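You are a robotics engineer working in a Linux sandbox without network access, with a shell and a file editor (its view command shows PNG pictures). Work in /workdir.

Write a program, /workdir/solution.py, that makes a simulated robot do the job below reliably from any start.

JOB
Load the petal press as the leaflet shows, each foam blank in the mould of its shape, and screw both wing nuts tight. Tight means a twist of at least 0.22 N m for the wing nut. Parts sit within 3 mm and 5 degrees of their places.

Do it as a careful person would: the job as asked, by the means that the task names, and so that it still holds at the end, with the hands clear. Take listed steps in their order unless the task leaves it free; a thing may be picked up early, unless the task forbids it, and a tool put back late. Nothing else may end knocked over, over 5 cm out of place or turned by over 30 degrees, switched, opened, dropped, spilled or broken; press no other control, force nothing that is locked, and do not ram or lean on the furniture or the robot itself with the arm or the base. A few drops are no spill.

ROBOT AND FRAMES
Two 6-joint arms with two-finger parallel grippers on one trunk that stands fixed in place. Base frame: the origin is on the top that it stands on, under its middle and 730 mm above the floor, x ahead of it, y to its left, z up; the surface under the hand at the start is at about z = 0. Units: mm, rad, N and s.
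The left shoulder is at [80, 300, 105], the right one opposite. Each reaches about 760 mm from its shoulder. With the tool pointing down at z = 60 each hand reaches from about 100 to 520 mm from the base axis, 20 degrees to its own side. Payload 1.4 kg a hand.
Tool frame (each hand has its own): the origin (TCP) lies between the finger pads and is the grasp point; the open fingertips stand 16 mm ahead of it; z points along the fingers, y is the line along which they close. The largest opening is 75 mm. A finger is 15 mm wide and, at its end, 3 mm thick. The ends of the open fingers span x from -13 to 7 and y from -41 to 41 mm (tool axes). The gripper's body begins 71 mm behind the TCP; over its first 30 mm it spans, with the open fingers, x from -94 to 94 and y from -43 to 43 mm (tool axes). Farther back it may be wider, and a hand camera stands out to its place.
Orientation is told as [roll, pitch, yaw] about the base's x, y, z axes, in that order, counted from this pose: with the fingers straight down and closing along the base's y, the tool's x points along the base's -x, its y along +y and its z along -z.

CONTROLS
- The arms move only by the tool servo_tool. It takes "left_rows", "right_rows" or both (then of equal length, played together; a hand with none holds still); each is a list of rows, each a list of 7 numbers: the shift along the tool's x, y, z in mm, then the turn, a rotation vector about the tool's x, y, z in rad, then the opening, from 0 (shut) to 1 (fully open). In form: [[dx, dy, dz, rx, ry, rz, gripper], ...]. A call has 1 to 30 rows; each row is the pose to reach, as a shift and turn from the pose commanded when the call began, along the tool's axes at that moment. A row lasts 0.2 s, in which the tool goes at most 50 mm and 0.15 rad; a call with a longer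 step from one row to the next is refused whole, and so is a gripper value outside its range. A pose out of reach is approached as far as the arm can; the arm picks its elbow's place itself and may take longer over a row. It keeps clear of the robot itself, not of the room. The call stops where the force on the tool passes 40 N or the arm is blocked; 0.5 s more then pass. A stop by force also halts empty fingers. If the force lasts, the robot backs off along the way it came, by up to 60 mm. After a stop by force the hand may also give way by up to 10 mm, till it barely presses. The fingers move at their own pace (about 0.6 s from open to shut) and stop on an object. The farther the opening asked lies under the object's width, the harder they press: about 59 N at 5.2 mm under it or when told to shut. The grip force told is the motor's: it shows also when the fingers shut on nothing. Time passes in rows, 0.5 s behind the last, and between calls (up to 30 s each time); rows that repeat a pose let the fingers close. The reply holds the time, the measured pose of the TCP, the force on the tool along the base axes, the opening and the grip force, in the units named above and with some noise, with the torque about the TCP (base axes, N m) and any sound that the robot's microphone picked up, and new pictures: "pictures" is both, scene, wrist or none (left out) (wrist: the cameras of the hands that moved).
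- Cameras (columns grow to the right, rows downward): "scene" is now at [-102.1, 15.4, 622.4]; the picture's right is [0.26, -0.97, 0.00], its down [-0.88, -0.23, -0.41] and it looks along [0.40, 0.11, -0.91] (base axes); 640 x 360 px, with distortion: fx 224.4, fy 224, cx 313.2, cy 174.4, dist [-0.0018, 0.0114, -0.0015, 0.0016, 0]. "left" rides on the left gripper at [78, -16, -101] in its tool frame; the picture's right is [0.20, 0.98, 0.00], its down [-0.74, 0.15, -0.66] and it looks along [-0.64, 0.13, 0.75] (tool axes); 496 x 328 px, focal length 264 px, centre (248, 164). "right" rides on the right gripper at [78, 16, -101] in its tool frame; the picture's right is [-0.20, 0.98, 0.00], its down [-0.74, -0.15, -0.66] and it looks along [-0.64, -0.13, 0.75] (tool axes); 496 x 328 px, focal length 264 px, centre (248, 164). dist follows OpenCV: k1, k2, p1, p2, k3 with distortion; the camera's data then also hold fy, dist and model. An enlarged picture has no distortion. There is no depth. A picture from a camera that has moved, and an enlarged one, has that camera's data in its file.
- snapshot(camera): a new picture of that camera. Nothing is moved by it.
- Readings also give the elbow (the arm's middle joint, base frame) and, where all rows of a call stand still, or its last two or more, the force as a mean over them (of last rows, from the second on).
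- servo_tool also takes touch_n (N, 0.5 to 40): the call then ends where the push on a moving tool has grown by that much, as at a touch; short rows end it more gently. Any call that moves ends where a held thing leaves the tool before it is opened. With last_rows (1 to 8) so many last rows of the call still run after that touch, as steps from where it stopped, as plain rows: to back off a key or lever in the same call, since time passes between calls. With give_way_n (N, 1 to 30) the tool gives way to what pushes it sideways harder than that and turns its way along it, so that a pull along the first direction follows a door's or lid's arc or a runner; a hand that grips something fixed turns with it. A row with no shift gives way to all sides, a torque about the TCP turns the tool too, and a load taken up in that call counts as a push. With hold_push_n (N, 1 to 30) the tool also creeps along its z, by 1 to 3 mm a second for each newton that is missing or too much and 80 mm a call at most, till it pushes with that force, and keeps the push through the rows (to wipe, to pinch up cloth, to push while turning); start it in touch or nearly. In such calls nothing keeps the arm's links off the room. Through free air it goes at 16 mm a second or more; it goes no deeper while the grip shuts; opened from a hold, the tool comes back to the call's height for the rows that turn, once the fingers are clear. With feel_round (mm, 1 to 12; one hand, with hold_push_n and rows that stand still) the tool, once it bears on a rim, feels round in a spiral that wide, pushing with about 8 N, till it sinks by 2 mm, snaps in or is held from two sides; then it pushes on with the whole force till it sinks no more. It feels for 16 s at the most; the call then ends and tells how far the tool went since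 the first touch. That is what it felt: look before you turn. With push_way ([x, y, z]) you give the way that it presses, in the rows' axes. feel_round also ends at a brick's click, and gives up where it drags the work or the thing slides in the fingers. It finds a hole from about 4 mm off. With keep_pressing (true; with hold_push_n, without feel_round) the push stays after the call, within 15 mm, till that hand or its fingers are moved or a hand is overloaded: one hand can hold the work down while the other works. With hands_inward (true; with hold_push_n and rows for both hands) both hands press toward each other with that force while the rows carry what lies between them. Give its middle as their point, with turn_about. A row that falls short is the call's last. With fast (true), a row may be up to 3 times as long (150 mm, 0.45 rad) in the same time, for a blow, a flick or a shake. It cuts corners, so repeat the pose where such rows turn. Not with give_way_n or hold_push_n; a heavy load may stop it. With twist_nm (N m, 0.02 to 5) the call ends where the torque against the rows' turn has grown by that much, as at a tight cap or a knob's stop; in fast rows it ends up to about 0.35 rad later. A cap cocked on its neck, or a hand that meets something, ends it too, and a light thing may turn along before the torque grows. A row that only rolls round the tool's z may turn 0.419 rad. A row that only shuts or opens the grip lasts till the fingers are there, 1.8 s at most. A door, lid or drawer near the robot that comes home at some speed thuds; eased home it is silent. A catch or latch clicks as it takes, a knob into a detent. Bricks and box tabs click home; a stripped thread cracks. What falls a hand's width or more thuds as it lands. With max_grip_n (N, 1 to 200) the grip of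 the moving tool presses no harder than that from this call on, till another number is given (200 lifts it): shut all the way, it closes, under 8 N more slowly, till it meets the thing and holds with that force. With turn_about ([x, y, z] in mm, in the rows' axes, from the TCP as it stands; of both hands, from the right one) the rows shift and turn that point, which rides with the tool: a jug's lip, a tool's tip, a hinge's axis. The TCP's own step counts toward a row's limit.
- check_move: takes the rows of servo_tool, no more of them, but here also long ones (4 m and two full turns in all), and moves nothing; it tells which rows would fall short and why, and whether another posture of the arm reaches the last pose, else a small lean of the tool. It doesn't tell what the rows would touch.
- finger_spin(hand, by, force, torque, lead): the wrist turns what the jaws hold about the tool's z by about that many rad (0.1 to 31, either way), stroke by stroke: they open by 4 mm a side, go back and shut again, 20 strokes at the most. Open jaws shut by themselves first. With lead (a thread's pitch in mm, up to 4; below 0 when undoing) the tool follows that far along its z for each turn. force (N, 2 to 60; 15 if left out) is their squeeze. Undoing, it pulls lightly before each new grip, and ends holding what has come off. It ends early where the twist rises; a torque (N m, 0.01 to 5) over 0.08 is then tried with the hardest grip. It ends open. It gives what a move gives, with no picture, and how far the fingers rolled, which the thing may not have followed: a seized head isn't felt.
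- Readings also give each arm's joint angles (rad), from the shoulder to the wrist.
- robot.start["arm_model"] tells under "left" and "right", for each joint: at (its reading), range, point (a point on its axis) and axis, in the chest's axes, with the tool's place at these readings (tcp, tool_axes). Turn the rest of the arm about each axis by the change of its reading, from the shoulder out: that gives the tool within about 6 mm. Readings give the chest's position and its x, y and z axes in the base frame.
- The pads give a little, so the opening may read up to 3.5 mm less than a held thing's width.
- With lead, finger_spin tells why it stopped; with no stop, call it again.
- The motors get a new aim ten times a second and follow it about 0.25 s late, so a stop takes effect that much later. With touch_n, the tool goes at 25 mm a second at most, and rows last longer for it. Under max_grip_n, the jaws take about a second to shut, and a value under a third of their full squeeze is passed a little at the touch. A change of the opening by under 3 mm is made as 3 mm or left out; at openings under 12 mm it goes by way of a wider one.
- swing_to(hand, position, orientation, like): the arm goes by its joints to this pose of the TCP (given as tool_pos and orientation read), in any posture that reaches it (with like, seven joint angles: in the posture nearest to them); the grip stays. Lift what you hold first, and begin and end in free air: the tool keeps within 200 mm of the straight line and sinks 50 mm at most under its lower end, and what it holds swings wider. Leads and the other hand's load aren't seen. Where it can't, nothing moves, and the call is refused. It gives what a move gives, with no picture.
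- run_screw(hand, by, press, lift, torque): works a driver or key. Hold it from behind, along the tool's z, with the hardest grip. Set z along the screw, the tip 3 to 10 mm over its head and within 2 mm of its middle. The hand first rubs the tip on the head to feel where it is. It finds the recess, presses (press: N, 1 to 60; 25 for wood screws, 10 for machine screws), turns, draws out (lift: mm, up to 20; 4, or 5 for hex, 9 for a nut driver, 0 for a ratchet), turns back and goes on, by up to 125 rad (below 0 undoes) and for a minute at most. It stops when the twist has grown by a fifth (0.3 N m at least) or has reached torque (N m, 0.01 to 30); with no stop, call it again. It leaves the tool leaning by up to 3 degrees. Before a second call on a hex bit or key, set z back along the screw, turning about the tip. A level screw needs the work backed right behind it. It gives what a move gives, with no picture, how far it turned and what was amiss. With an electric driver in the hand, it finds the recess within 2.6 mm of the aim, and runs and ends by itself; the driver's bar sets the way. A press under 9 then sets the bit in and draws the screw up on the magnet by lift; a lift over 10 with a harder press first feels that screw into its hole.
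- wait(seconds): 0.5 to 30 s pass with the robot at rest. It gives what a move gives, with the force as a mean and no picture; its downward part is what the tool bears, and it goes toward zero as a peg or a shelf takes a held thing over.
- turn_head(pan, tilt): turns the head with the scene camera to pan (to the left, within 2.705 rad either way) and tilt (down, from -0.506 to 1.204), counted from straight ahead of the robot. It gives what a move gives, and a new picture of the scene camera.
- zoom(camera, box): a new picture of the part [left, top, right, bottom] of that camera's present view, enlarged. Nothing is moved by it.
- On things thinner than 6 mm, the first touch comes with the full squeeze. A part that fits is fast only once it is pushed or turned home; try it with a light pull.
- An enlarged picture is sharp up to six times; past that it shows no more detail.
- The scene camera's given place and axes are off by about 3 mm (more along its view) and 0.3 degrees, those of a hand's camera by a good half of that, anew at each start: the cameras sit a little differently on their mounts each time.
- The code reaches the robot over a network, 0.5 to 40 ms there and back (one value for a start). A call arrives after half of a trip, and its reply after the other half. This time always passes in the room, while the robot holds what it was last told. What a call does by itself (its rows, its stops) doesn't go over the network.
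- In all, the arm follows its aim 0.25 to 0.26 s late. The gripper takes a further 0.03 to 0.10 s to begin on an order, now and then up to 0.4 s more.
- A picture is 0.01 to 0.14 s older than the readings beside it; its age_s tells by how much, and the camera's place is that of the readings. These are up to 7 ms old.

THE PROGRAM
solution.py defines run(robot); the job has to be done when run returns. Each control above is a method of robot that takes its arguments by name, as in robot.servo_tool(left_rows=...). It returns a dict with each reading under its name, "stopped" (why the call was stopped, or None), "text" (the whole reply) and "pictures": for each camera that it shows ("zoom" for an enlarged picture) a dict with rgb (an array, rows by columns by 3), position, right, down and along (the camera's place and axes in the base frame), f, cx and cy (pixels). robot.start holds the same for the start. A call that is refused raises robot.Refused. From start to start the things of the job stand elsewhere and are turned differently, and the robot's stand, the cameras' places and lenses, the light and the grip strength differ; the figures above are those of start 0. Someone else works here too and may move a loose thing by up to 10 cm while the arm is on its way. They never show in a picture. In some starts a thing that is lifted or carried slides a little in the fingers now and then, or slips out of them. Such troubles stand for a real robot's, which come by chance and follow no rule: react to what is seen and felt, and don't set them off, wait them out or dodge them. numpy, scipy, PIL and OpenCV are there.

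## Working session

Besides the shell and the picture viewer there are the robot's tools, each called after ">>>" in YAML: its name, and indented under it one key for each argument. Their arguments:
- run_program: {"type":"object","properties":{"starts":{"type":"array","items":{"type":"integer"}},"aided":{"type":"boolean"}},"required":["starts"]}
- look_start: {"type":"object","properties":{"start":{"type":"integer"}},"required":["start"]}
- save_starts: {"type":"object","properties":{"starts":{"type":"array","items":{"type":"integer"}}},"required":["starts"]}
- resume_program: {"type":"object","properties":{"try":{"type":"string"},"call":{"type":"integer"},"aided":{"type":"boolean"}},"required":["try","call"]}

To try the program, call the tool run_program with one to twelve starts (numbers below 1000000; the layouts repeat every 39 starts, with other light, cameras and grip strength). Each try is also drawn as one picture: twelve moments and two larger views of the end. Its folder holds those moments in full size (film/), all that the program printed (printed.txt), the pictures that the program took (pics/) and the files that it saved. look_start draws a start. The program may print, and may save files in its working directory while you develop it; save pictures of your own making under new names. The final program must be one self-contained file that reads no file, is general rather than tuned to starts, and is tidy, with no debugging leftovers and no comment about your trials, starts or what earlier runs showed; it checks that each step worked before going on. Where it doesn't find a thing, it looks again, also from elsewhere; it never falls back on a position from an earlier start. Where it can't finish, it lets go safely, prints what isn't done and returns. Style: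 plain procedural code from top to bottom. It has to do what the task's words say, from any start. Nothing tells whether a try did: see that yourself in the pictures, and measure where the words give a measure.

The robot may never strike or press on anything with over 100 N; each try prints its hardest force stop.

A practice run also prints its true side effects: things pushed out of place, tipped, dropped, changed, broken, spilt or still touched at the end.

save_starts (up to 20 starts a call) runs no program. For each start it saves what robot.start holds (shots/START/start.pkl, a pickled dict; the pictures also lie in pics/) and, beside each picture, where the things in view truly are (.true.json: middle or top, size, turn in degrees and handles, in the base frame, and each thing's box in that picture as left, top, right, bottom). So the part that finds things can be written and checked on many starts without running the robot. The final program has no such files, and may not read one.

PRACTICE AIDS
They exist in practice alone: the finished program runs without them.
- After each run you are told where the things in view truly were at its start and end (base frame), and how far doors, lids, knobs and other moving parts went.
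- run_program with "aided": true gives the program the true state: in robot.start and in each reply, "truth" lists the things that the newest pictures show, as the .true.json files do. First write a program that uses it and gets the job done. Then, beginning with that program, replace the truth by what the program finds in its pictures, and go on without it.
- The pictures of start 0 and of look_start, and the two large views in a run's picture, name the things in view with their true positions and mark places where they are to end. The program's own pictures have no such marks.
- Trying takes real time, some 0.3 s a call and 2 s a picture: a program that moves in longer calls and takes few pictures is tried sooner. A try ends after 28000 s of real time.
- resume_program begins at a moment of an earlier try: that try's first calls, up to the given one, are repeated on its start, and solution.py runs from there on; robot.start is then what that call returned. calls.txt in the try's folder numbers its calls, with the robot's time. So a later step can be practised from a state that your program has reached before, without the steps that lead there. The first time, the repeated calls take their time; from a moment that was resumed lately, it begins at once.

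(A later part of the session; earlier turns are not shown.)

```bash
cd /workdir && cp -r src bak/src_0740 && ls runs | tail -20 && grep -n -B28 -A12 "STOPPED" runs/053_start53/log.txt | cut -c1-170 | head -120
```

```text
051_start44
052_start46
052_start47
052_start48
052_start49
053_start40
053_start42
053_start43
053_start50
053_start51
053_start52
053_start53
053_start54
053_start55
053_start56
053_start57
053_start58
054_start52
055_start52
056_start52
126-   fit#36 left blue mould: q=0.90 n=205 chi=1.0 d=[-0.    0.03 -0.35  0.05 -0.45  0.06]
127-   fit#37 left base: q=0.81 n=96 chi=1.8 d=[ 0.65 -0.85 -0.04 -0.07 -0.1   0.07]
128-   fit#38 scene blue mould: q=0.81 n=182 chi=1.3 d=[-0.18  0.47 -0.16 -0.13  0.06 -0.1 ]
129-   fit#39 scene base: q=0.67 n=255 chi=0.8 d=[ 0.17  0.28 -0.17 -0.04 -0.05  0.05]
130-   REL blue mould on base [ -0.28   0.34 122.26   0.53   0.32  -0.1 ]
131-   off [-0.06 -0.31  4.26 -0.53 -0.32 -0.1 ]
132-   TRUTH petal mould (305.0, 204.0, 108.0) 162.0 5
133-   fit#40 left blue mould: q=0.88 n=198 chi=0.1 d=[ 0.03 -0.07 -0.31  0.08 -0.16  0.05]
134-   fit#41 left base: q=0.74 n=84 chi=0.5 d=[-0.15 -0.2  -0.2  -0.02  0.01  0.11]
135-   fit#42 scene blue mould: q=0.86 n=176 chi=0.9 d=[-0.37  0.21  0.03 -0.11  0.06 -0.05]
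136-   fit#43 scene base: q=0.72 n=249 chi=1.4 d=[ 0.09  0.51 -0.13 -0.02 -0.03  0.07]
137-   REL blue mould on base [ -0.01   0.1  102.91   0.85   4.94  -0.26]
138-   REL blue mould on base [ -0.01   0.1  102.91   0.85   4.94  -0.26]
139-   REL blue mould on base [ 0.84  0.29 14.37  0.03 -0.07 -0.08]
140-   TRUTH petal mould (305.0, 205.0, 20.0) 162.0 0
141-   fit#44 left base: q=0.91 n=301 chi=0.1 d=[-0.53 -0.27 -0.12 -0.03  0.04 -0.22]
142-   fit#45 left blue mould: q=0.91 n=158 chi=1.9 d=[-0.26 -0.72  2.15  0.21  0.7  -0.03]
143-   REL blue mould on base [ 0.16  0.56 16.13 -0.2  -0.67 -0.03]
144-CHECKPOINT leaf time 143.5 call 120
145-STEP leaf
146-   plan leaf: 4 ways from 5.9, direct 5.9, relay inf
147-   way left [  4.41  -0.   -14.03  -0.   -16.    -0.  ]
148-   travel left legs=1 checks=1 margin=-0 least 28 ends 30 30
149-   fit#46 left leaf: q=0.86 n=100 chi=1.3 d=[ 0.41  0.37 -0.11  0.02 -0.5  -0.6 ]
150-   fit#47 left leaf: q=0.83 n=100 chi=0.7 d=[-0.05  0.49  0.27  0.11 -0.04 -0.24]
151-   fit#48 left leaf: q=0.81 n=100 chi=0.5 d=[ 0.1   0.31  0.16  0.09  0.07 -0.16]
152-     try [ 0.68 -0.29  3.31 -0.25 -0.04 -0.24] [-0.    0.69 -0.    0.    0.2  -0.53] [-0.09  0.73 -0.02 -0.07  0.19 -0.38]
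153-   align 1 [ 0.2  -0.18 -0.03 -0.36  0.5   0.07]
154:   STOPPED stopped in row 1 (left hand): the held thing left the tool; the commanded pose is now the measured one
155-   gripped leaf: 28.6 of 34.0, 3.7 N
156-   TRUTH leaf blank (339.0, 400.0, 41.0) -94.0 2
157-   fit#49 left leaf: q=0.90 n=82 chi=1.2 d=[ 0.19 -0.23  0.63  0.03  0.53 -0.83]
158-   held [ 0.07 -0.09  0.64  0.17  0.91 -0.81]
159-   plan leaf: 4 ways from 5.9, direct 4.6, relay inf
160-   travel left legs=2 checks=7 margin=-0 least 21 ends 20 22
161-   TRUTH leaf blank (304.0, 205.0, 144.0) 162.0 2
162-   fit#50 left leaf: q=0.91 n=82 chi=0.1 d=[ 0.06 -0.07 -0.07  0.08  0.07 -0.07]
163-   fit#51 left base: q=0.97 n=91 chi=0.6 d=[ 0.18 -0.79 -0.11 -0.08 -0.01 -0.02]
164-   REL leaf on base [ -1.02   0.4  143.65  -0.12  -0.45  -0.21]
165-   travel left legs=2 checks=26 margin=-1 least 13 ends 25 13
166-   TRUTH leaf blank (305.0, 205.0, 57.0) 162.0 2
--
187-   travel left legs=2 checks=11 margin=-0 least 22 ends 18 30
188-   fit#60 left base: q=0.75 n=372 chi=0.6 d=[-0.35 -0.35  0.23 -0.03  0.09 -0.1 ]
189-   fit#61 left blue mould: q=0.78 n=245 chi=0.4 d=[ 0.09  0.13  0.29  0.08 -0.01 -0.01]
190-   overhang 77 [-0.83 -1.2 ] [0.2  0.19 0.18 0.18 0.18 0.17 0.17 0.17]
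191-   fit#62 left leaf: not in view
192-CHECKPOINT blue_cover time 189.5 call 156
193-STEP blue cover
194-   plan blue cover: 6 ways from 2.9, direct inf, relay 3.0
195-   way right [ 40.    0.  -17.5   0.    0.    0. ]
196-   travel left legs=1 checks=1 margin=-0 least 28 ends 30 30
197-   travel right legs=1 checks=1 margin=-0 least 30 ends 30 30
198-   fit#63 right blue cover: q=0.95 n=219 chi=14.0 d=[ 4.12 -5.04 -2.15 -0.48 -0.91  0.07]
199-   fit#64 right blue cover: q=0.95 n=219 chi=3.2 d=[ 0.97 -0.74 -1.1  -0.03 -0.39 -0.04]
200-   fit#65 right blue cover: q=0.92 n=219 chi=2.6 d=[ 0.55 -0.48 -0.79  0.01 -0.31 -0.01]
201-     try [ 3.13  0.55  3.44  0.1  -0.16  0.08] [-0.   -0.    0.89 -0.37 -0.    0.29] [-0.18 -0.06  0.78 -0.53  0.16  0.16]
202-     try [1.01 0.98 0.46 0.12 0.09 0.  ] [-0.    0.   -0.    0.25 -0.19 -0.  ] [-0.01 -0.03 -0.03  0.18 -0.17  0.04]
203-   align 2 [ 0.66  0.65  0.78  0.    0.15 -0.03]
204-   gripped blue cover: 55.4 of 56.0, 55.7 N
205-   TRUTH mould cover (474.0, -187.0, 30.0) -144.0 1
206-   TRUTH wing nut (238.0, 41.0, 14.0) 99.0 90
207-   TRUTH wing nut (266.0, -108.0, 14.0) -18.0 90
208-   fit#66 right blue cover: q=0.91 n=182 chi=0.6 d=[-0.15 -0.04  0.54  0.23 -0.25  0.55]
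209-   held [ 0.86 -0.09 -0.19  0.27 -0.13  0.52]
210-   plan blue cover: 6 ways from 2.9, direct inf, relay 3.0
211-   relay [115.5  -69.95   0.  ] -102.26957510682205
212-   travel right legs=2 checks=7 margin=-0 least 17 ends 13 29
213-   TRUTH mould cover (115.0, -75.0, 35.0) -103.0 1
214-   fit#67 right blue cover: q=0.93 n=182 chi=0.1 d=[ 0.01  0.05  0.08  0.03 -0.1   0.04]
215:   STOPPED stopped in row 1 (right hand): the force on the tool passed its limit at 40 N (the readings are from after the stop); the commanded pose is now the measure
216-   TRUTH mould cover (115.0, -73.0, 6.0) -103.0 0
217-   fit#68 right blue cover: q=0.91 n=208 chi=0.1 d=[-0.38 -0.44  0.37 -0.52  0.14  0.09]
218-   plan blue cover: 6 ways from 2.9, direct 2.9, relay inf
219-   way left [ 40.    0.  -17.5   0.    0.    0. ]
220-   travel right legs=1 checks=7 margin=-3 least 22 ends 28 30
221-   travel left legs=1 checks=1 margin=-0 least 28 ends 30 26
222-   fit#69 left blue cover: q=0.89 n=219 chi=6.8 d=[-3.64 -0.76  0.57 -0.07  0.7  -0.63]
223-   fit#70 left blue cover: q=0.90 n=219 chi=4.4 d=[-1.72  0.32 -0.63 -0.05  0.43 -0.19]
224-   fit#71 left blue cover: q=0.87 n=198 chi=1.8 d=[-0.98  0.05 -0.   -0.1   0.23 -0.01]
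225-     try [-0.03 -0.12  4.6  -0.26 -0.18 -0.05] [-0.    0.79 -0.   -0.26 -0.   -0.  ] [ 0.02  0.75 -0.13 -0.24  0.13  0.03]
226-   align 1 [ 0.23 -0.62  0.68  0.13 -0.19 -0.07]
227-   gripped blue cover: 55.2 of 56.0, 56.1 N
--
294-   fit#101 scene orange mould: q=0.89 n=181 chi=0.6 d=[-0.09  0.18 -0.21 -0.19  0.09 -0.02]
295-   fit#102 scene base: q=0.82 n=193 chi=2.4 d=[ 0.12  0.6   0.   -0.03 -0.03  0.07]
296-   REL orange mould on base [  0.24  -0.39 104.61   0.78   4.16  -0.32]
297-   REL orange mould on base [  0.24  -0.39 104.61   0.78   4.16  -0.32]
298-   REL orange mould on base [-0.89 -0.04 38.27 -0.05 -0.    0.08]
299-   TRUTH mould cover (304.0, 205.0, 32.0) -18.0 0
300-   TRUTH petal mould (304.0, 204.0, 44.0) -18.0 0
301-   fit#103 left base: q=0.93 n=211 chi=0.3 d=[-0.43  0.25 -0.33 -0.01  0.08  0.09]
302-   fit#104 left orange mould: q=0.94 n=143 chi=0.2 d=[ 0.11  0.07  0.59 -0.05 -0.33  0.13]
303-   REL orange mould on base [-0.06 -0.05 38.57  0.05  0.31  0.12]
304-CHECKPOINT lily time 300.9 call 242
305-STEP lily
306-   plan lily: 8 ways from 2.9, direct 2.9, relay inf
307-   way left [  0.  -0. -13.   0.   0.   0.]
308-   travel left legs=2 checks=3 margin=-0 least 28 ends 30 30
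309-   fit#105 left lily: q=0.98 n=84 chi=0.1 d=[ 0.1   0.24 -0.16 -0.   -0.09 -0.09]
310-   fit#106 left lily: q=0.95 n=84 chi=0.1 d=[-0.05  0.   -0.27 -0.04 -0.08 -0.05]
311-   fit#107 left lily: q=0.87 n=84 chi=0.2 d=[-0.15  0.21 -0.16  0.   -0.03 -0.02]
312-     try [ 1.16 -0.74  4.58 -0.1  -0.23 -0.13] [-0.    0.67 -0.    0.    0.35 -0.15] [-0.06  1.09 -0.02  0.02  0.21 -0.08]
313-     try [-0.41 -1.   -2.45 -0.37  0.82 -0.08] [-0.   -0.42  0.   -0.    0.25 -0.  ] [-0.1  -0.06  0.07 -0.03  0.36 -0.04]
314-     try [-0.9  -0.2  -2.65 -0.06  0.93 -0.07] [-0.   -0.42 -0.   -0.   -0.   -0.24] [ 0.03  0.02 -0.03  0.02  0.   -0.26]
315-     try [-0.68 -0.15 -2.64 -0.06  0.93  0.15] [-0.   -0.42 -0.   -0.   -0.   -0.  ] [-0.11 -0.03  0.02  0.01 -0.    0.  ]
316-     try [-0.74 -0.28 -2.59 -0.06  0.93  0.13] [-0.   -0.41 -0.   -0.   -0.   -0.  ] [-0.08  0.01 -0.06  0.05 -0.    0.04]
317-   align 4 [-0.58 -0.42 -2.4  -0.05  0.92  0.08]
318-     try [-0.58 -0.42 -4.9  -0.05  0.92  0.08] [-0.   -0.76 -0.   -0.   -0.    0.44] [-0.03 -0.11 -0.02 -0.    0.    0.26]
319-     try [-0.48 -0.53 -4.35 -0.02  0.83 -0.15] [-0.   -0.67 -0.   -0.   -0.    0.32] [ 0.11 -1.27 -0.01 -0.02 -0.06  0.44]
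320-     try [ 0.98  0.14  3.6   0.37 -0.33 -0.57] [-0.    0.56 -0.   -0.   -0.   -0.  ] [ 0.04  0.64 -0.07 -0.01 -0.01  0.08]
321-   align 3 [ 0.51  0.01  0.31  0.2   0.11 -0.64]
322:   STOPPED stopped in row 2 (left hand): the held thing left the tool; the commanded pose is now the measured one
323-   gripped lily: 33.0 of 39.0, 3.6 N
324-   TRUTH lily blank (445.0, 396.0, 39.0) -87.0 0
325-   fit#108 left lily: q=0.86 n=66 chi=24.5 d=[-1.69 -0.14  0.59 -0.27 -0.59  5.87]
326-   held [-1.68 -0.09 -2.51 -0.56 -0.26  4.77]
327-   plan lily: 8 ways from 2.9, direct 0.7, relay inf
328-   travel left legs=2 checks=3 margin=-0 least 23 ends 23 23
329:   STOPPED stopped in row 8 (left hand): the held thing left the tool; the commanded pose is now the measured one
```

```bash
cd /workdir && cat dev/r0.py dev/debug.py dev/sum.py dev/sub.py dev/resume.sh dev/mockall.sh; cat dev/mock.py
```

```text
def checkpoint(tag):
    state = {k: v for k, v in vars(S).items() if k not in ("robot",)}
    state["reply"] = {k: v for k, v in S.reply.items() if k != "pictures"}
    pickle.dump((state, vars(DBG)), open(f"{tag}.pkl", "wb"))
    print("CHECKPOINT", tag, "time", S.reply["time_s"], "call", getattr(S.robot, "count", 0))


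class Counter:
    def __init__(self, robot, count=0):
        self._r, self.count, self.Refused, self.start = robot, count, robot.Refused, robot.start
    def __getattr__(self, name):
        f = getattr(self._r, name)
        def call(**k):
            self.count += 1
            r = f(**k)
            for line in r["text"].split("\n"):
                if "sound" in line or "heard" in line: print("   SOUND", line)
            if name == "snapshot":
                for t in r.get("truth") or []:
                    key = (t["name"], tuple(t["centre"]), t["yaw"], t["tilt"])
                    if key not in DBG.truth and DBG.truth.get("on"): print("   TRUTH", *key)
                    DBG.truth[key] = 1
            return r
        return call


real_run, real_begin = run, begin


def begin(robot):
    real_begin(robot)
    DBG.truth["on"] = 1
    for hand in HANDS: show_state(hand)


def run(robot):
    try:
        real_run(Counter(robot))
    except Exception as e:
        import traceback
        print(traceback.format_exc())
        print("! CRASH", traceback.extract_tb(e.__traceback__)[-1][1:3], repr(e)[:150])


# ================================================================ development helpers
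import pickle, time
np.set_printoptions(precision=2, suppress=True, linewidth=200)
DBG = SimpleNamespace(n=0, save=True, truth={})


def fmt(d):
    return np.r_[d[:3], d[3:] / DEG]


def debug_fit(view, name, body, Z, found, chi):
    DBG.n += 1
    ok = hasattr(found, "d")
    print(f"   fit#{DBG.n} {view.camera} {name}: " + (f"q={found.quality:.2f} n={found.count} chi={chi:.1f} d={fmt(found.d)}" if ok else "not in view"))
    if not DBG.save:
        return
    im = cv2.resize(view.rgb, None, fx=2, fy=2, interpolation=cv2.INTER_CUBIC)
    bl = blockers_for(view, name)
    for T, col in ((Z, (255, 0, 255)),) + (((nudge(Z, found.d), (0, 255, 0)),) if ok else ()):
        E, _ = visible_edges(view, body, T, bl)
        for u, v in project(view, apply(T, E[:, :3])) * 2:
            im[int(v) - 1:int(v) + 1, int(u) - 1:int(u) + 1] = col
    cv2.imwrite(f"fit{DBG.n:03d}_{name.replace(' ', '_')}.jpg", im[..., ::-1], [1, 85])


def dev_start(robot):
    S.robot, S.reply = robot, robot.start
    start_arms()
    start_filter()
    S.lenses = {c: as_view(c, robot.start["pictures"][c]) for c in robot.start["pictures"]}


def truth_things(robot, noise=1.0):
    """Things from the practice truth, as a survey would give them."""
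    rng = np.random.default_rng(0)
    seen = {}
    for t in DBG.all_truth:
        seen[(t["name"], tuple(t["centre"]))] = t
    L = list(seen.values())
    def of(n, key): return sorted([t for t in L if t["name"] == n], key=key)
    named = {"base": of("press base", lambda t: 0)[0], "bar": of("clamp bar", lambda t: 0)[0]}
    for n in BLANKS:
        if of(n + " blank", lambda t: 0): named[n] = of(n + " blank", lambda t: 0)[0]
    named.update(zip(("teal mould", "blue mould", "orange mould"), of("petal mould", lambda t: t["centre"][0])))
    named.update(zip(("teal cover", "orange cover", "blue cover"), of("mould cover", lambda t: t["centre"][0])))
    named.update(zip(("washer 1", "washer 2"), of("washer", lambda t: -t["centre"][1])))
    named.update(zip(("nut 1", "nut 2"), of("wing nut", lambda t: -t["centre"][1])))
    DBG.named = named
    for n, t in named.items():
        T = pose(t["centre"], (0, 0, t["yaw"] * DEG))
        sig = spread(2, 2, 2, 4, 4, 2)
        if n.startswith("nut"):
            T = T @ turn(x=np.pi / 2) @ shift(z=-11) @ turn(z=np.pi / 2); sig = spread(2, 2, 2, 5, 3, 12)
        else:
            T = T @ shift(z=-t["size"][2] / 2)
        if n == "base": sig = spread(2, 2, 0.2, 0.05, 0.05, 1)
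        set_thing(n, T, sig)


def gather_truth(reply):
    DBG.all_truth = getattr(DBG, "all_truth", []) + list(reply.get("truth") or [])


def show_truth(reply, *words):
    for t in reply.get("truth") or []:
        if any(w in t["name"] for w in words):
            print("   TRUTH", {k: v for k, v in t.items() if k not in ("box", "size")})


def show_state(hand):
    sd = np.sqrt(np.diag(S.P))
    for key in (hand + " zeros", hand + " sag"):
        print("  ", key, S.x[S.slot[key]] / DEG, "+-", sd[S.slot[key]] / DEG)
    print("   foot", S.x[S.slot[hand + " foot"]], "+-", sd[S.slot[hand + " foot"]])
    for key in (hand + " mount", "scene"):
        print("  ", key, fmt(S.x[S.slot[key]]), "+-", fmt(sd[S.slot[key]]))


def show_thing(name):
    T = thing_pose(name); sd = np.sqrt(np.diag(S.P))[S.slot[name]]
    print("   THING", name, T[:3, 3], "yaw", round(heading(T) / DEG, 1), "z-axis", T[:3, 2], "+-", fmt(sd))


import builtins
LOG = open("log.txt", "w") if __name__ != "offline" else None


def print(*a):
    if LOG is None:
        return builtins.print(*a)
    builtins.print(*a, file=LOG, flush=True)
    if a and isinstance(a[0], str) and a[0].startswith(("!", "Giving", "Not done", "The ")):
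        builtins.print(*a)


def show_rel(a, b):
    D = inv(thing_pose(b)) @ thing_pose(a)
    if D[0, 0] < 0: D = D @ turn(z=np.pi)
    print(f"   REL {a} on {b}", fmt(between(pose(), D)))


def dev_setup(robot, hands=("left",)):
    dev_start(robot)
    gather_truth(robot.start)
    for hand in HANDS:
        travel(hand, PARKED)
    r = take_reply(robot.turn_head(pan=0.15, tilt=1.05))
    gather_truth(r)
    S.lenses["scene"] = as_view("scene", r["pictures"]["scene"])
    truth_things(robot)
    for n in S.things:
        observe(zoom("scene", apply(thing_pose(n), SHAPES[n].points)), n)


def checkpoint(tag):
    state = {k: v for k, v in vars(S).items() if k not in ("robot",)}
    def plain(v):
        if isinstance(v, SimpleNamespace): return v
        return v
    state["reply"] = {k: v for k, v in S.reply.items() if k != "pictures"}
    pickle.dump((state, vars(DBG)), open(f"{tag}.pkl", "wb"))
    print("CHECKPOINT", tag, "time", S.reply["time_s"])


def restore(robot, path):
    state, dbg = pickle.load(open(path, "rb"))
    vars(S).update(state); vars(DBG).update(dbg); S.robot = robot


def forces(hand="left"):
    r = S.reply
    return f"t={r['time_s']:.0f} F={np.array(r[hand + '_contact_force'])} M={np.array(r[hand + '_wrist_torque'])} w={r[hand + '_width']} g={r[hand + '_gripper_force']}"
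"""python3 dev/sum.py RUNPREFIX : one line per step"""
import sys,glob,re
for d in sorted(glob.glob(f'/workdir/runs/{sys.argv[1]}*')):
    print('==',d.split('/')[-1]); steps=open(d+'/log.txt').read().split('\nSTEP ')
    for st in steps:
        L=st.split('\n'); name=L[0] if st is not steps[0] else 'begin'
        qs=[float(m) for m in re.findall(r'q=([\d.]+)',st)]
        low=[m for m in re.findall(r'fit#(\d+) \w+ ([\w ]+): q=(0\.[0-4]\d|0\.5[0-4])',st)]
        al=[int(m) for m in re.findall(r'align (\d+)',st)]
        tw=[float(m.split()[-1]) for m in re.findall(r'twist .*M=\[([^\]]*)\]',st)]
        oh=re.findall(r'overhang.*\] \[ *([-\d.]+)',st)
        notes=[l.strip()[:60] for l in L if l.startswith('!') or 'SOUND' in l or 'SHORT' in l or 'STOPPED' in l and 'left the' not in l and 'torque grew' not in l]
        parts=[f'{name:12s} takes {st.count("gripped")}', f'low {[n for n,_,_ in low]}' if low else '', f'align {max(al)}' if al and max(al)>4 else '',
               f'strokes {st.count("stroke end")} tw {tw[-5:]} n={len(tw)}' if 'stroke' in st else '', f'oh {oh}' if oh else '', str(notes) if notes else '']
        if any(parts[1:]) or '-a' in sys.argv: print('  '+' '.join(p for p in parts if p)[:330])
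def sub(p,a,b,n=1):
    p='/workdir/'+p; s=open(p).read(); assert a in s,(p,a); open(p,'w').write(s.replace(a,b) if n==0 else s.replace(a,b,n))
def redef(p,name,new):
    """replace a top-level function"""
    import re
    p='/workdir/'+p; s=open(p).read(); m=re.search(r'^def '+name+r'\(.*?(?=^\S|\Z)',s.replace('\n\n\n','\n\n\n'),re.S|re.M)
    i=s.index('\ndef '+name+'(')+1; j=s.index('\n\n\n',i)
    open(p,'w').write(s[:i]+new.strip('\n')+s[j:])
#!/bin/bash
# dev/resume.sh RUNPREFIX STEP [LASTSTEP] -> builds a solution that resumes at a checkpoint; prints try and call
cd /workdir
d=$(ls -d runs/$1* | head -1); tag=${2// /_}
call=$(grep "CHECKPOINT $tag " $d/log.txt | head -1 | awk '{print $NF}')
cat > /tmp/resume.py <<P


real_steps = steps


def begin(robot):
    restore(robot, "/workdir/$d/$tag.pkl")
    robot.count = $call


def steps():
    names = [s[0] for s in real_steps()]
    return list(real_steps())[names.index("$2"):names.index("$3") + 1 if "$3" else None]
P
./build.sh dev/r0.py /tmp/resume.py $4
echo "try=$d call=$call"
#!/bin/bash
cd /workdir; export OMP_NUM_THREADS=1
(python3 dev/mock.py 0,1,2,3,4,5,6,7,8,9 $@ > /tmp/m1.txt 2>&1 & python3 dev/mock.py 10,11,12,13,14,15,16,17,18,19 $@ > /tmp/m2.txt 2>&1; wait)
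cat /tmp/m1.txt /tmp/m2.txt | awk '/^layout/{l=$2;next}{print l, $0}' | cut -c1-190
"""Kinematic mock: python3 dev/mock.py 0,1,2 [seed]  -- runs the planner on known layouts."""
import sys, json, time as _t
ARGS = sys.argv[1:]
exec(open('/workdir/dev/load.py').read())
import builtins
LINES = []
def print(*a): LINES.append(' '.join(str(x) for x in a))
FRICTION[:] = 0; BACKLASH[:] = 0; SAG[:] = 0

def layout(n):
    L = {}
    for f in glob.glob(f'/workdir/shots/{n}/pics/*.true.json'):
        for t in json.load(open(f))['things']: L[(t['name'], tuple(t['centre']))] = t
    L = list(L.values())
    get = lambda name: [t for t in L if t['name'] == name]
    leaf, lily = get('leaf blank')[0], get('lily blank')[0]
    if not get('tulip blank'):
        L.append(dict(leaf, name='tulip blank', centre=list(2 * np.array(leaf['centre']) - lily['centre'])))
    boards = get('parts board')
    if not any(b['centre'][1] > 250 for b in boards):
        boards.append(dict(centre=list(apply(pose(leaf['centre'], (0, 0, leaf['yaw'] * DEG)), (-100, 0, 0))), yaw=leaf['yaw']))
    if not any(b['centre'][1] < 250 for b in boards):
        w = np.mean([t['centre'] for t in get('washer')], axis=0)
        boards.append(dict(centre=list(w + (60, -99, 0)), yaw=-90))
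    return L, boards

def setup(n, seed=None):
    L, boards = layout(n)
    S.arms = {h: SimpleNamespace(q=PARKED.copy(), aim=PARKED.copy(), grip=1.0, opening=75.0, lag={-1: np.zeros(6), 1: np.zeros(6)}, boost=np.zeros(6), slack=np.zeros(6), holding=0.0) for h in HANDS}; S.mishaps = []
    S.pedestals = {}; S.fixtures = [(MAST, pose())] + [(PILLAR, pose(f)) for f in ARM_FOOT.values()]
    start_filter(); DBG.all_truth = L; truth_things(None)
    for name, t in DBG.named.items():
        if name.startswith('nut'):
            S.things[name].anchor = pose(t['centre'], (0, 0, t['yaw'] * DEG)) @ shift(z=-0.5) @ turn(x=np.pi / 2) @ shift(z=-11) @ turn(z=np.pi / 2)
    if seed is not None:
        rng = np.random.default_rng(seed * 100 + n)
        for h in HANDS: S.x[S.slot[h + ' zeros']] = rng.normal(size=6) * np.array([0.5, 0.5, 0.5, 3, 1.5, 2]) * DEG; S.x[S.slot[h + ' foot']] = rng.normal(size=3) * (8, 4, 3)
    S.fixtures.append((LEAFLET, pose((526, thing_pose('base')[1, 3] - 20, 0))))
    S.ground = np.zeros(GRID.shape[:2])
    for b in boards:
        p = apply(inv(pose(b['centre'], (0, 0, b['yaw'] * DEG))), GRID)
        S.ground[(np.abs(p[..., 0]) < 155) & (np.abs(p[..., 1]) < 160)] = 6
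    S.ground[norm(GRID[..., :2]) < 62] = np.nan
    for f in ARM_FOOT.values(): S.ground[(np.abs(GRID[..., 0] - f[0]) < 45) & (np.abs(GRID[..., 1] - f[1]) < 105)] = np.nan
    for name in S.things:
        near = outside(SHAPES[name], apply(inv(thing_pose(name)), GRID.reshape(-1, 3))) < 6
        S.ground[near.reshape(S.ground.shape)] = np.nan
        if kind_of(name) in ("blank", "washer"):
            S.pedestals[name] = (shape([prism(0.6 * SHAPES[name].solids[0].corners[:, :2], -PEDESTAL_H, 0, 6)]), thing_pose(name))
    S.reply = {h + '_gripper_force': 0 for h in HANDS}

def send(hand, aims, **o):
    arm = S.arms[hand]
    if (np.array(aims) < JOINT_LOW - 0.003).any() or (np.array(aims) > JOINT_HIGH + 0.003).any(): print('   LIMIT', hand, sys._getframe(3).f_code.co_name, np.array(aims)[-1] / DEG)
    arm.q = arm.aim = np.clip(aims[-1], JOINT_LOW, JOINT_HIGH)
    if arm.grip or sys._getframe(2).f_code.co_name != 'take' and not carried(hand): arm.opening = arm.grip * 75
    elif not carried(hand): arm.opening = HUB_H if abs(sys._getframe(2).f_locals['grasp'][2, 1]) > 0.7 else grip_width(CUR[0]) * (0.8 if CUR[0] in BLANKS else 1)
    return True
def pulse(hand, change): return send(hand, [S.arms[hand].q + change])
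def observe(*a, **k): return True
def snapshot(*a): return None
def zoom(*a): return None
def find(name):
    hand = min(HANDS, key=lambda each: norm(thing_pose(name)[:3, 3] - ARM_FOOT[each])); T = thing_pose(name)
    s = min((-1, 1), key=lambda s: norm(apply(T, (50 * s, 0, 0)) - ARM_FOOT[hand]))
    side = np.sign(apply(inv(T), ARM_FOOT[hand])[1])
    S.things[name].anchor = T @ shift(-45 * s) @ turn(z=s * side * 22 * DEG) @ shift(45 * s); print('   LIMIT drawn'); park(hand)
    return True
def is_in_place(hand, name, seat, mould=None): set_thing(name, in_press(mould) @ shift(z=8.5) if mould else seat, spread(1, 1, 1, 1, 1, 1), "base"); return True
def regain_aim(hand): pass
def screw(name): plan_fork(name); return True
CUR = [None]
def mock_run(n, seed=None):
    setup(n, seed); LINES.clear(); out = []
    for name, seat, mould in steps():
        CUR[0] = name; t0 = _t.process_time(); first = len(LINES); note = ''
        try:
            do_step(name, seat, mould)
        except Setback as e:
            note = ' FAIL ' + str(e); set_thing(name, seat, spread(1, 1, 1, 1, 1, 1), 'base')
        ls = LINES[first:]
        plans = [l.split('ways from')[1].replace(' direct', '').replace(' relay', '') for l in ls if l.startswith('   plan')]
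        cost = max([min(float(v) for v in p.split(',')[1:]) for p in plans] or [0])
        margins = [float(l.split('margin=')[1].split()[0]) for l in ls if 'margin=' in l]
        least = min([float(l.split('least')[1].split()[0]) for l in ls if 'margin=' in l] or [30])
        bad = [l.strip() for l in ls if 'LIMIT' in l]
        dt = _t.process_time() - t0
        if note or cost > 22 or least < 3 or min(margins or [0]) < -6 or bad or dt > 25 or VERBOSE:
            out.append(f"  {name}:{';'.join(plans)} m={min(margins or [0]):.0f} least={least:.0f} {dt:.0f}s {bad[:1] or ''}{note}")
    return out
VERBOSE = 'v' in ARGS
if ARGS and ARGS[0][0].isdigit():
    for n in map(int, ARGS[0].split(',')):
        out = mock_run(n, int(ARGS[1]) if len(ARGS) > 1 and ARGS[1].isdigit() else None)
        builtins.print(f'layout {n}' + '\n'.join([''] + out), flush=True)
        if 'log' in ARGS: builtins.print('\n'.join(LINES))
```

```bash
cd /workdir && grep -n "force on the tool passed" runs/053_start53/calls.txt runs/053_start53/log.txt | cut -c1-400 | head; head -c 1500 runs/053_start53/calls.txt; ls runs/053_start53 | grep -v "^fit" | head -40; cat runs/053_start53/printed.txt | head
```

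```text
runs/053_start53/log.txt:215:   STOPPED stopped in row 1 (right hand): the force on the tool passed its limit at 40 N (the readings are from after the stop); the commanded pose is now the measured one
1 1.1 s turn_head
2 1.8 s swing_to
3 6.3 s servo_tool
4 7.0 s swing_to
5 11.3 s servo_tool
6 11.4 s zoom
7 11.4 s zoom
8 11.4 s zoom
9 11.4 s zoom
10 11.4 s zoom
11 11.5 s zoom
12 11.5 s zoom
13 11.5 s zoom
14 11.5 s zoom
15 13.7 s zoom
16 15.3 s zoom
17 16.9 s zoom
18 16.9 s zoom
19 18.4 s zoom
20 20.2 s zoom
21 21.6 s zoom
22 21.6 s zoom
23 23.2 s zoom
24 25.0 s zoom
25 26.5 s zoom
26 26.5 s zoom
27 27.6 s zoom
28 29.3 s zoom
29 29.9 s zoom
30 30.4 s zoom
31 31.3 s zoom
32 31.9 s zoom
33 34.6 s swing_to
34 39.2 s servo_tool
35 40.1 s servo_tool
36 40.1 s snapshot
37 41.7 s swing_to
38 45.9 s servo_tool
39 46.0 s snapshot
40 47.2 s swing_to
41 49.1 s servo_tool
42 49.1 s snapshot
43 50.3 s swing_to
44 56.1 s servo_tool
45 57.4 s servo_tool
46 57.4 s snapshot
47 58.7 s swing_to
48 63.5 s servo_tool
49 64.2 s servo_tool
50 64.9 s swing_to
51 69.6 s servo_tool
52 70.8 s servo_tool
53 70.8 s snapshot
54 72.4 s swing_to
55 77.0 s servo_tool
56 77.0 s snapshot
57 78.4 s swing_to
58 82.9 s servo_tool
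59 85.0 s servo_tool
60 85.0 s snapshot
61 86.2 s swing_to
62 87.8 s servo_tool
63 87.8 s snapshot
64 89.0 s swing_to
65 93.5 s servo_tool
66 94.8 s servo_tool
67 94.8 s zoom
68 94.8 s zoom
69 94.9 s zoom
70 94.9 s zoom
71 94.9 s zoom
72 94.9 s zoom
73 94.9 s zoom
74 95.0 s zoom
75 95.0 s zoom
76 97.2 s swing_to
77 101.0 s servo_tool
78 101.0 s zoom
79 101.0 s zoom
80 101.0 s zoom
81 101.0 s zoom
82 101.1 s zoom
83 101.1 s zoom
84 101.1 s zoom
85 101.1 s zoom
86 101.2 s zoom
87 102.8 sbar.pkl
blue_cover.pkl
blue_mould.pkl
calls.txt
film
film.png
leaf.pkl
lily.pkl
log.txt
nut_1.pkl
nut_2.pkl
orange_cover.pkl
orange_mould.pkl
pics
printed.txt
solution.py
teal_cover.pkl
teal_mould.pkl
tulip.pkl
washer_1.pkl
washer_2.pkl
! slip lily [395.38 282.53 117.56]
! setback: the lily isn't in its place
! slip teal cover [ 316.33 -110.33  100.68]
! setback: the teal cover isn't in its place
The press is loaded and both wing nuts are tight.
```

```bash
cd /workdir && sed -n 165,195p runs/053_start53/calls.txt | cut -c1-200; python3 - <<'E'
import cv2,numpy as np
a=cv2.imread('/workdir/runs/053_start53/fit067_blue_cover.jpg'); b=cv2.imread('/workdir/runs/053_start53/fit068_blue_cover.jpg')
cv2.imwrite('/workdir/pics/a.png',np.hstack([cv2.resize(x,(744,492)) for x in (a,b)]))
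E
```

```text
165 205.1 s snapshot
166 207.0 s servo_tool
167 207.0 s snapshot
168 208.2 s servo_tool
169 209.3 s servo_tool
170 210.6 s servo_tool
171 212.3 s servo_tool
172 212.3 s snapshot
173 213.7 s swing_to
174 217.6 s servo_tool
175 217.6 s snapshot
176 219.2 s servo_tool
177 220.7 s servo_tool
178 221.5 s servo_tool
179 222.2 s swing_to
180 223.8 s servo_tool
181 223.8 s snapshot
182 225.1 s swing_to
183 229.8 s servo_tool
184 231.1 s servo_tool
185 231.8 s swing_to
186 236.4 s servo_tool
187 238.1 s servo_tool
188 238.1 s snapshot
189 240.0 s servo_tool
190 240.0 s snapshot
191 241.6 s servo_tool
192 241.6 s snapshot
193 242.8 s servo_tool
194 244.1 s servo_tool
195 245.8 s servo_tool
```

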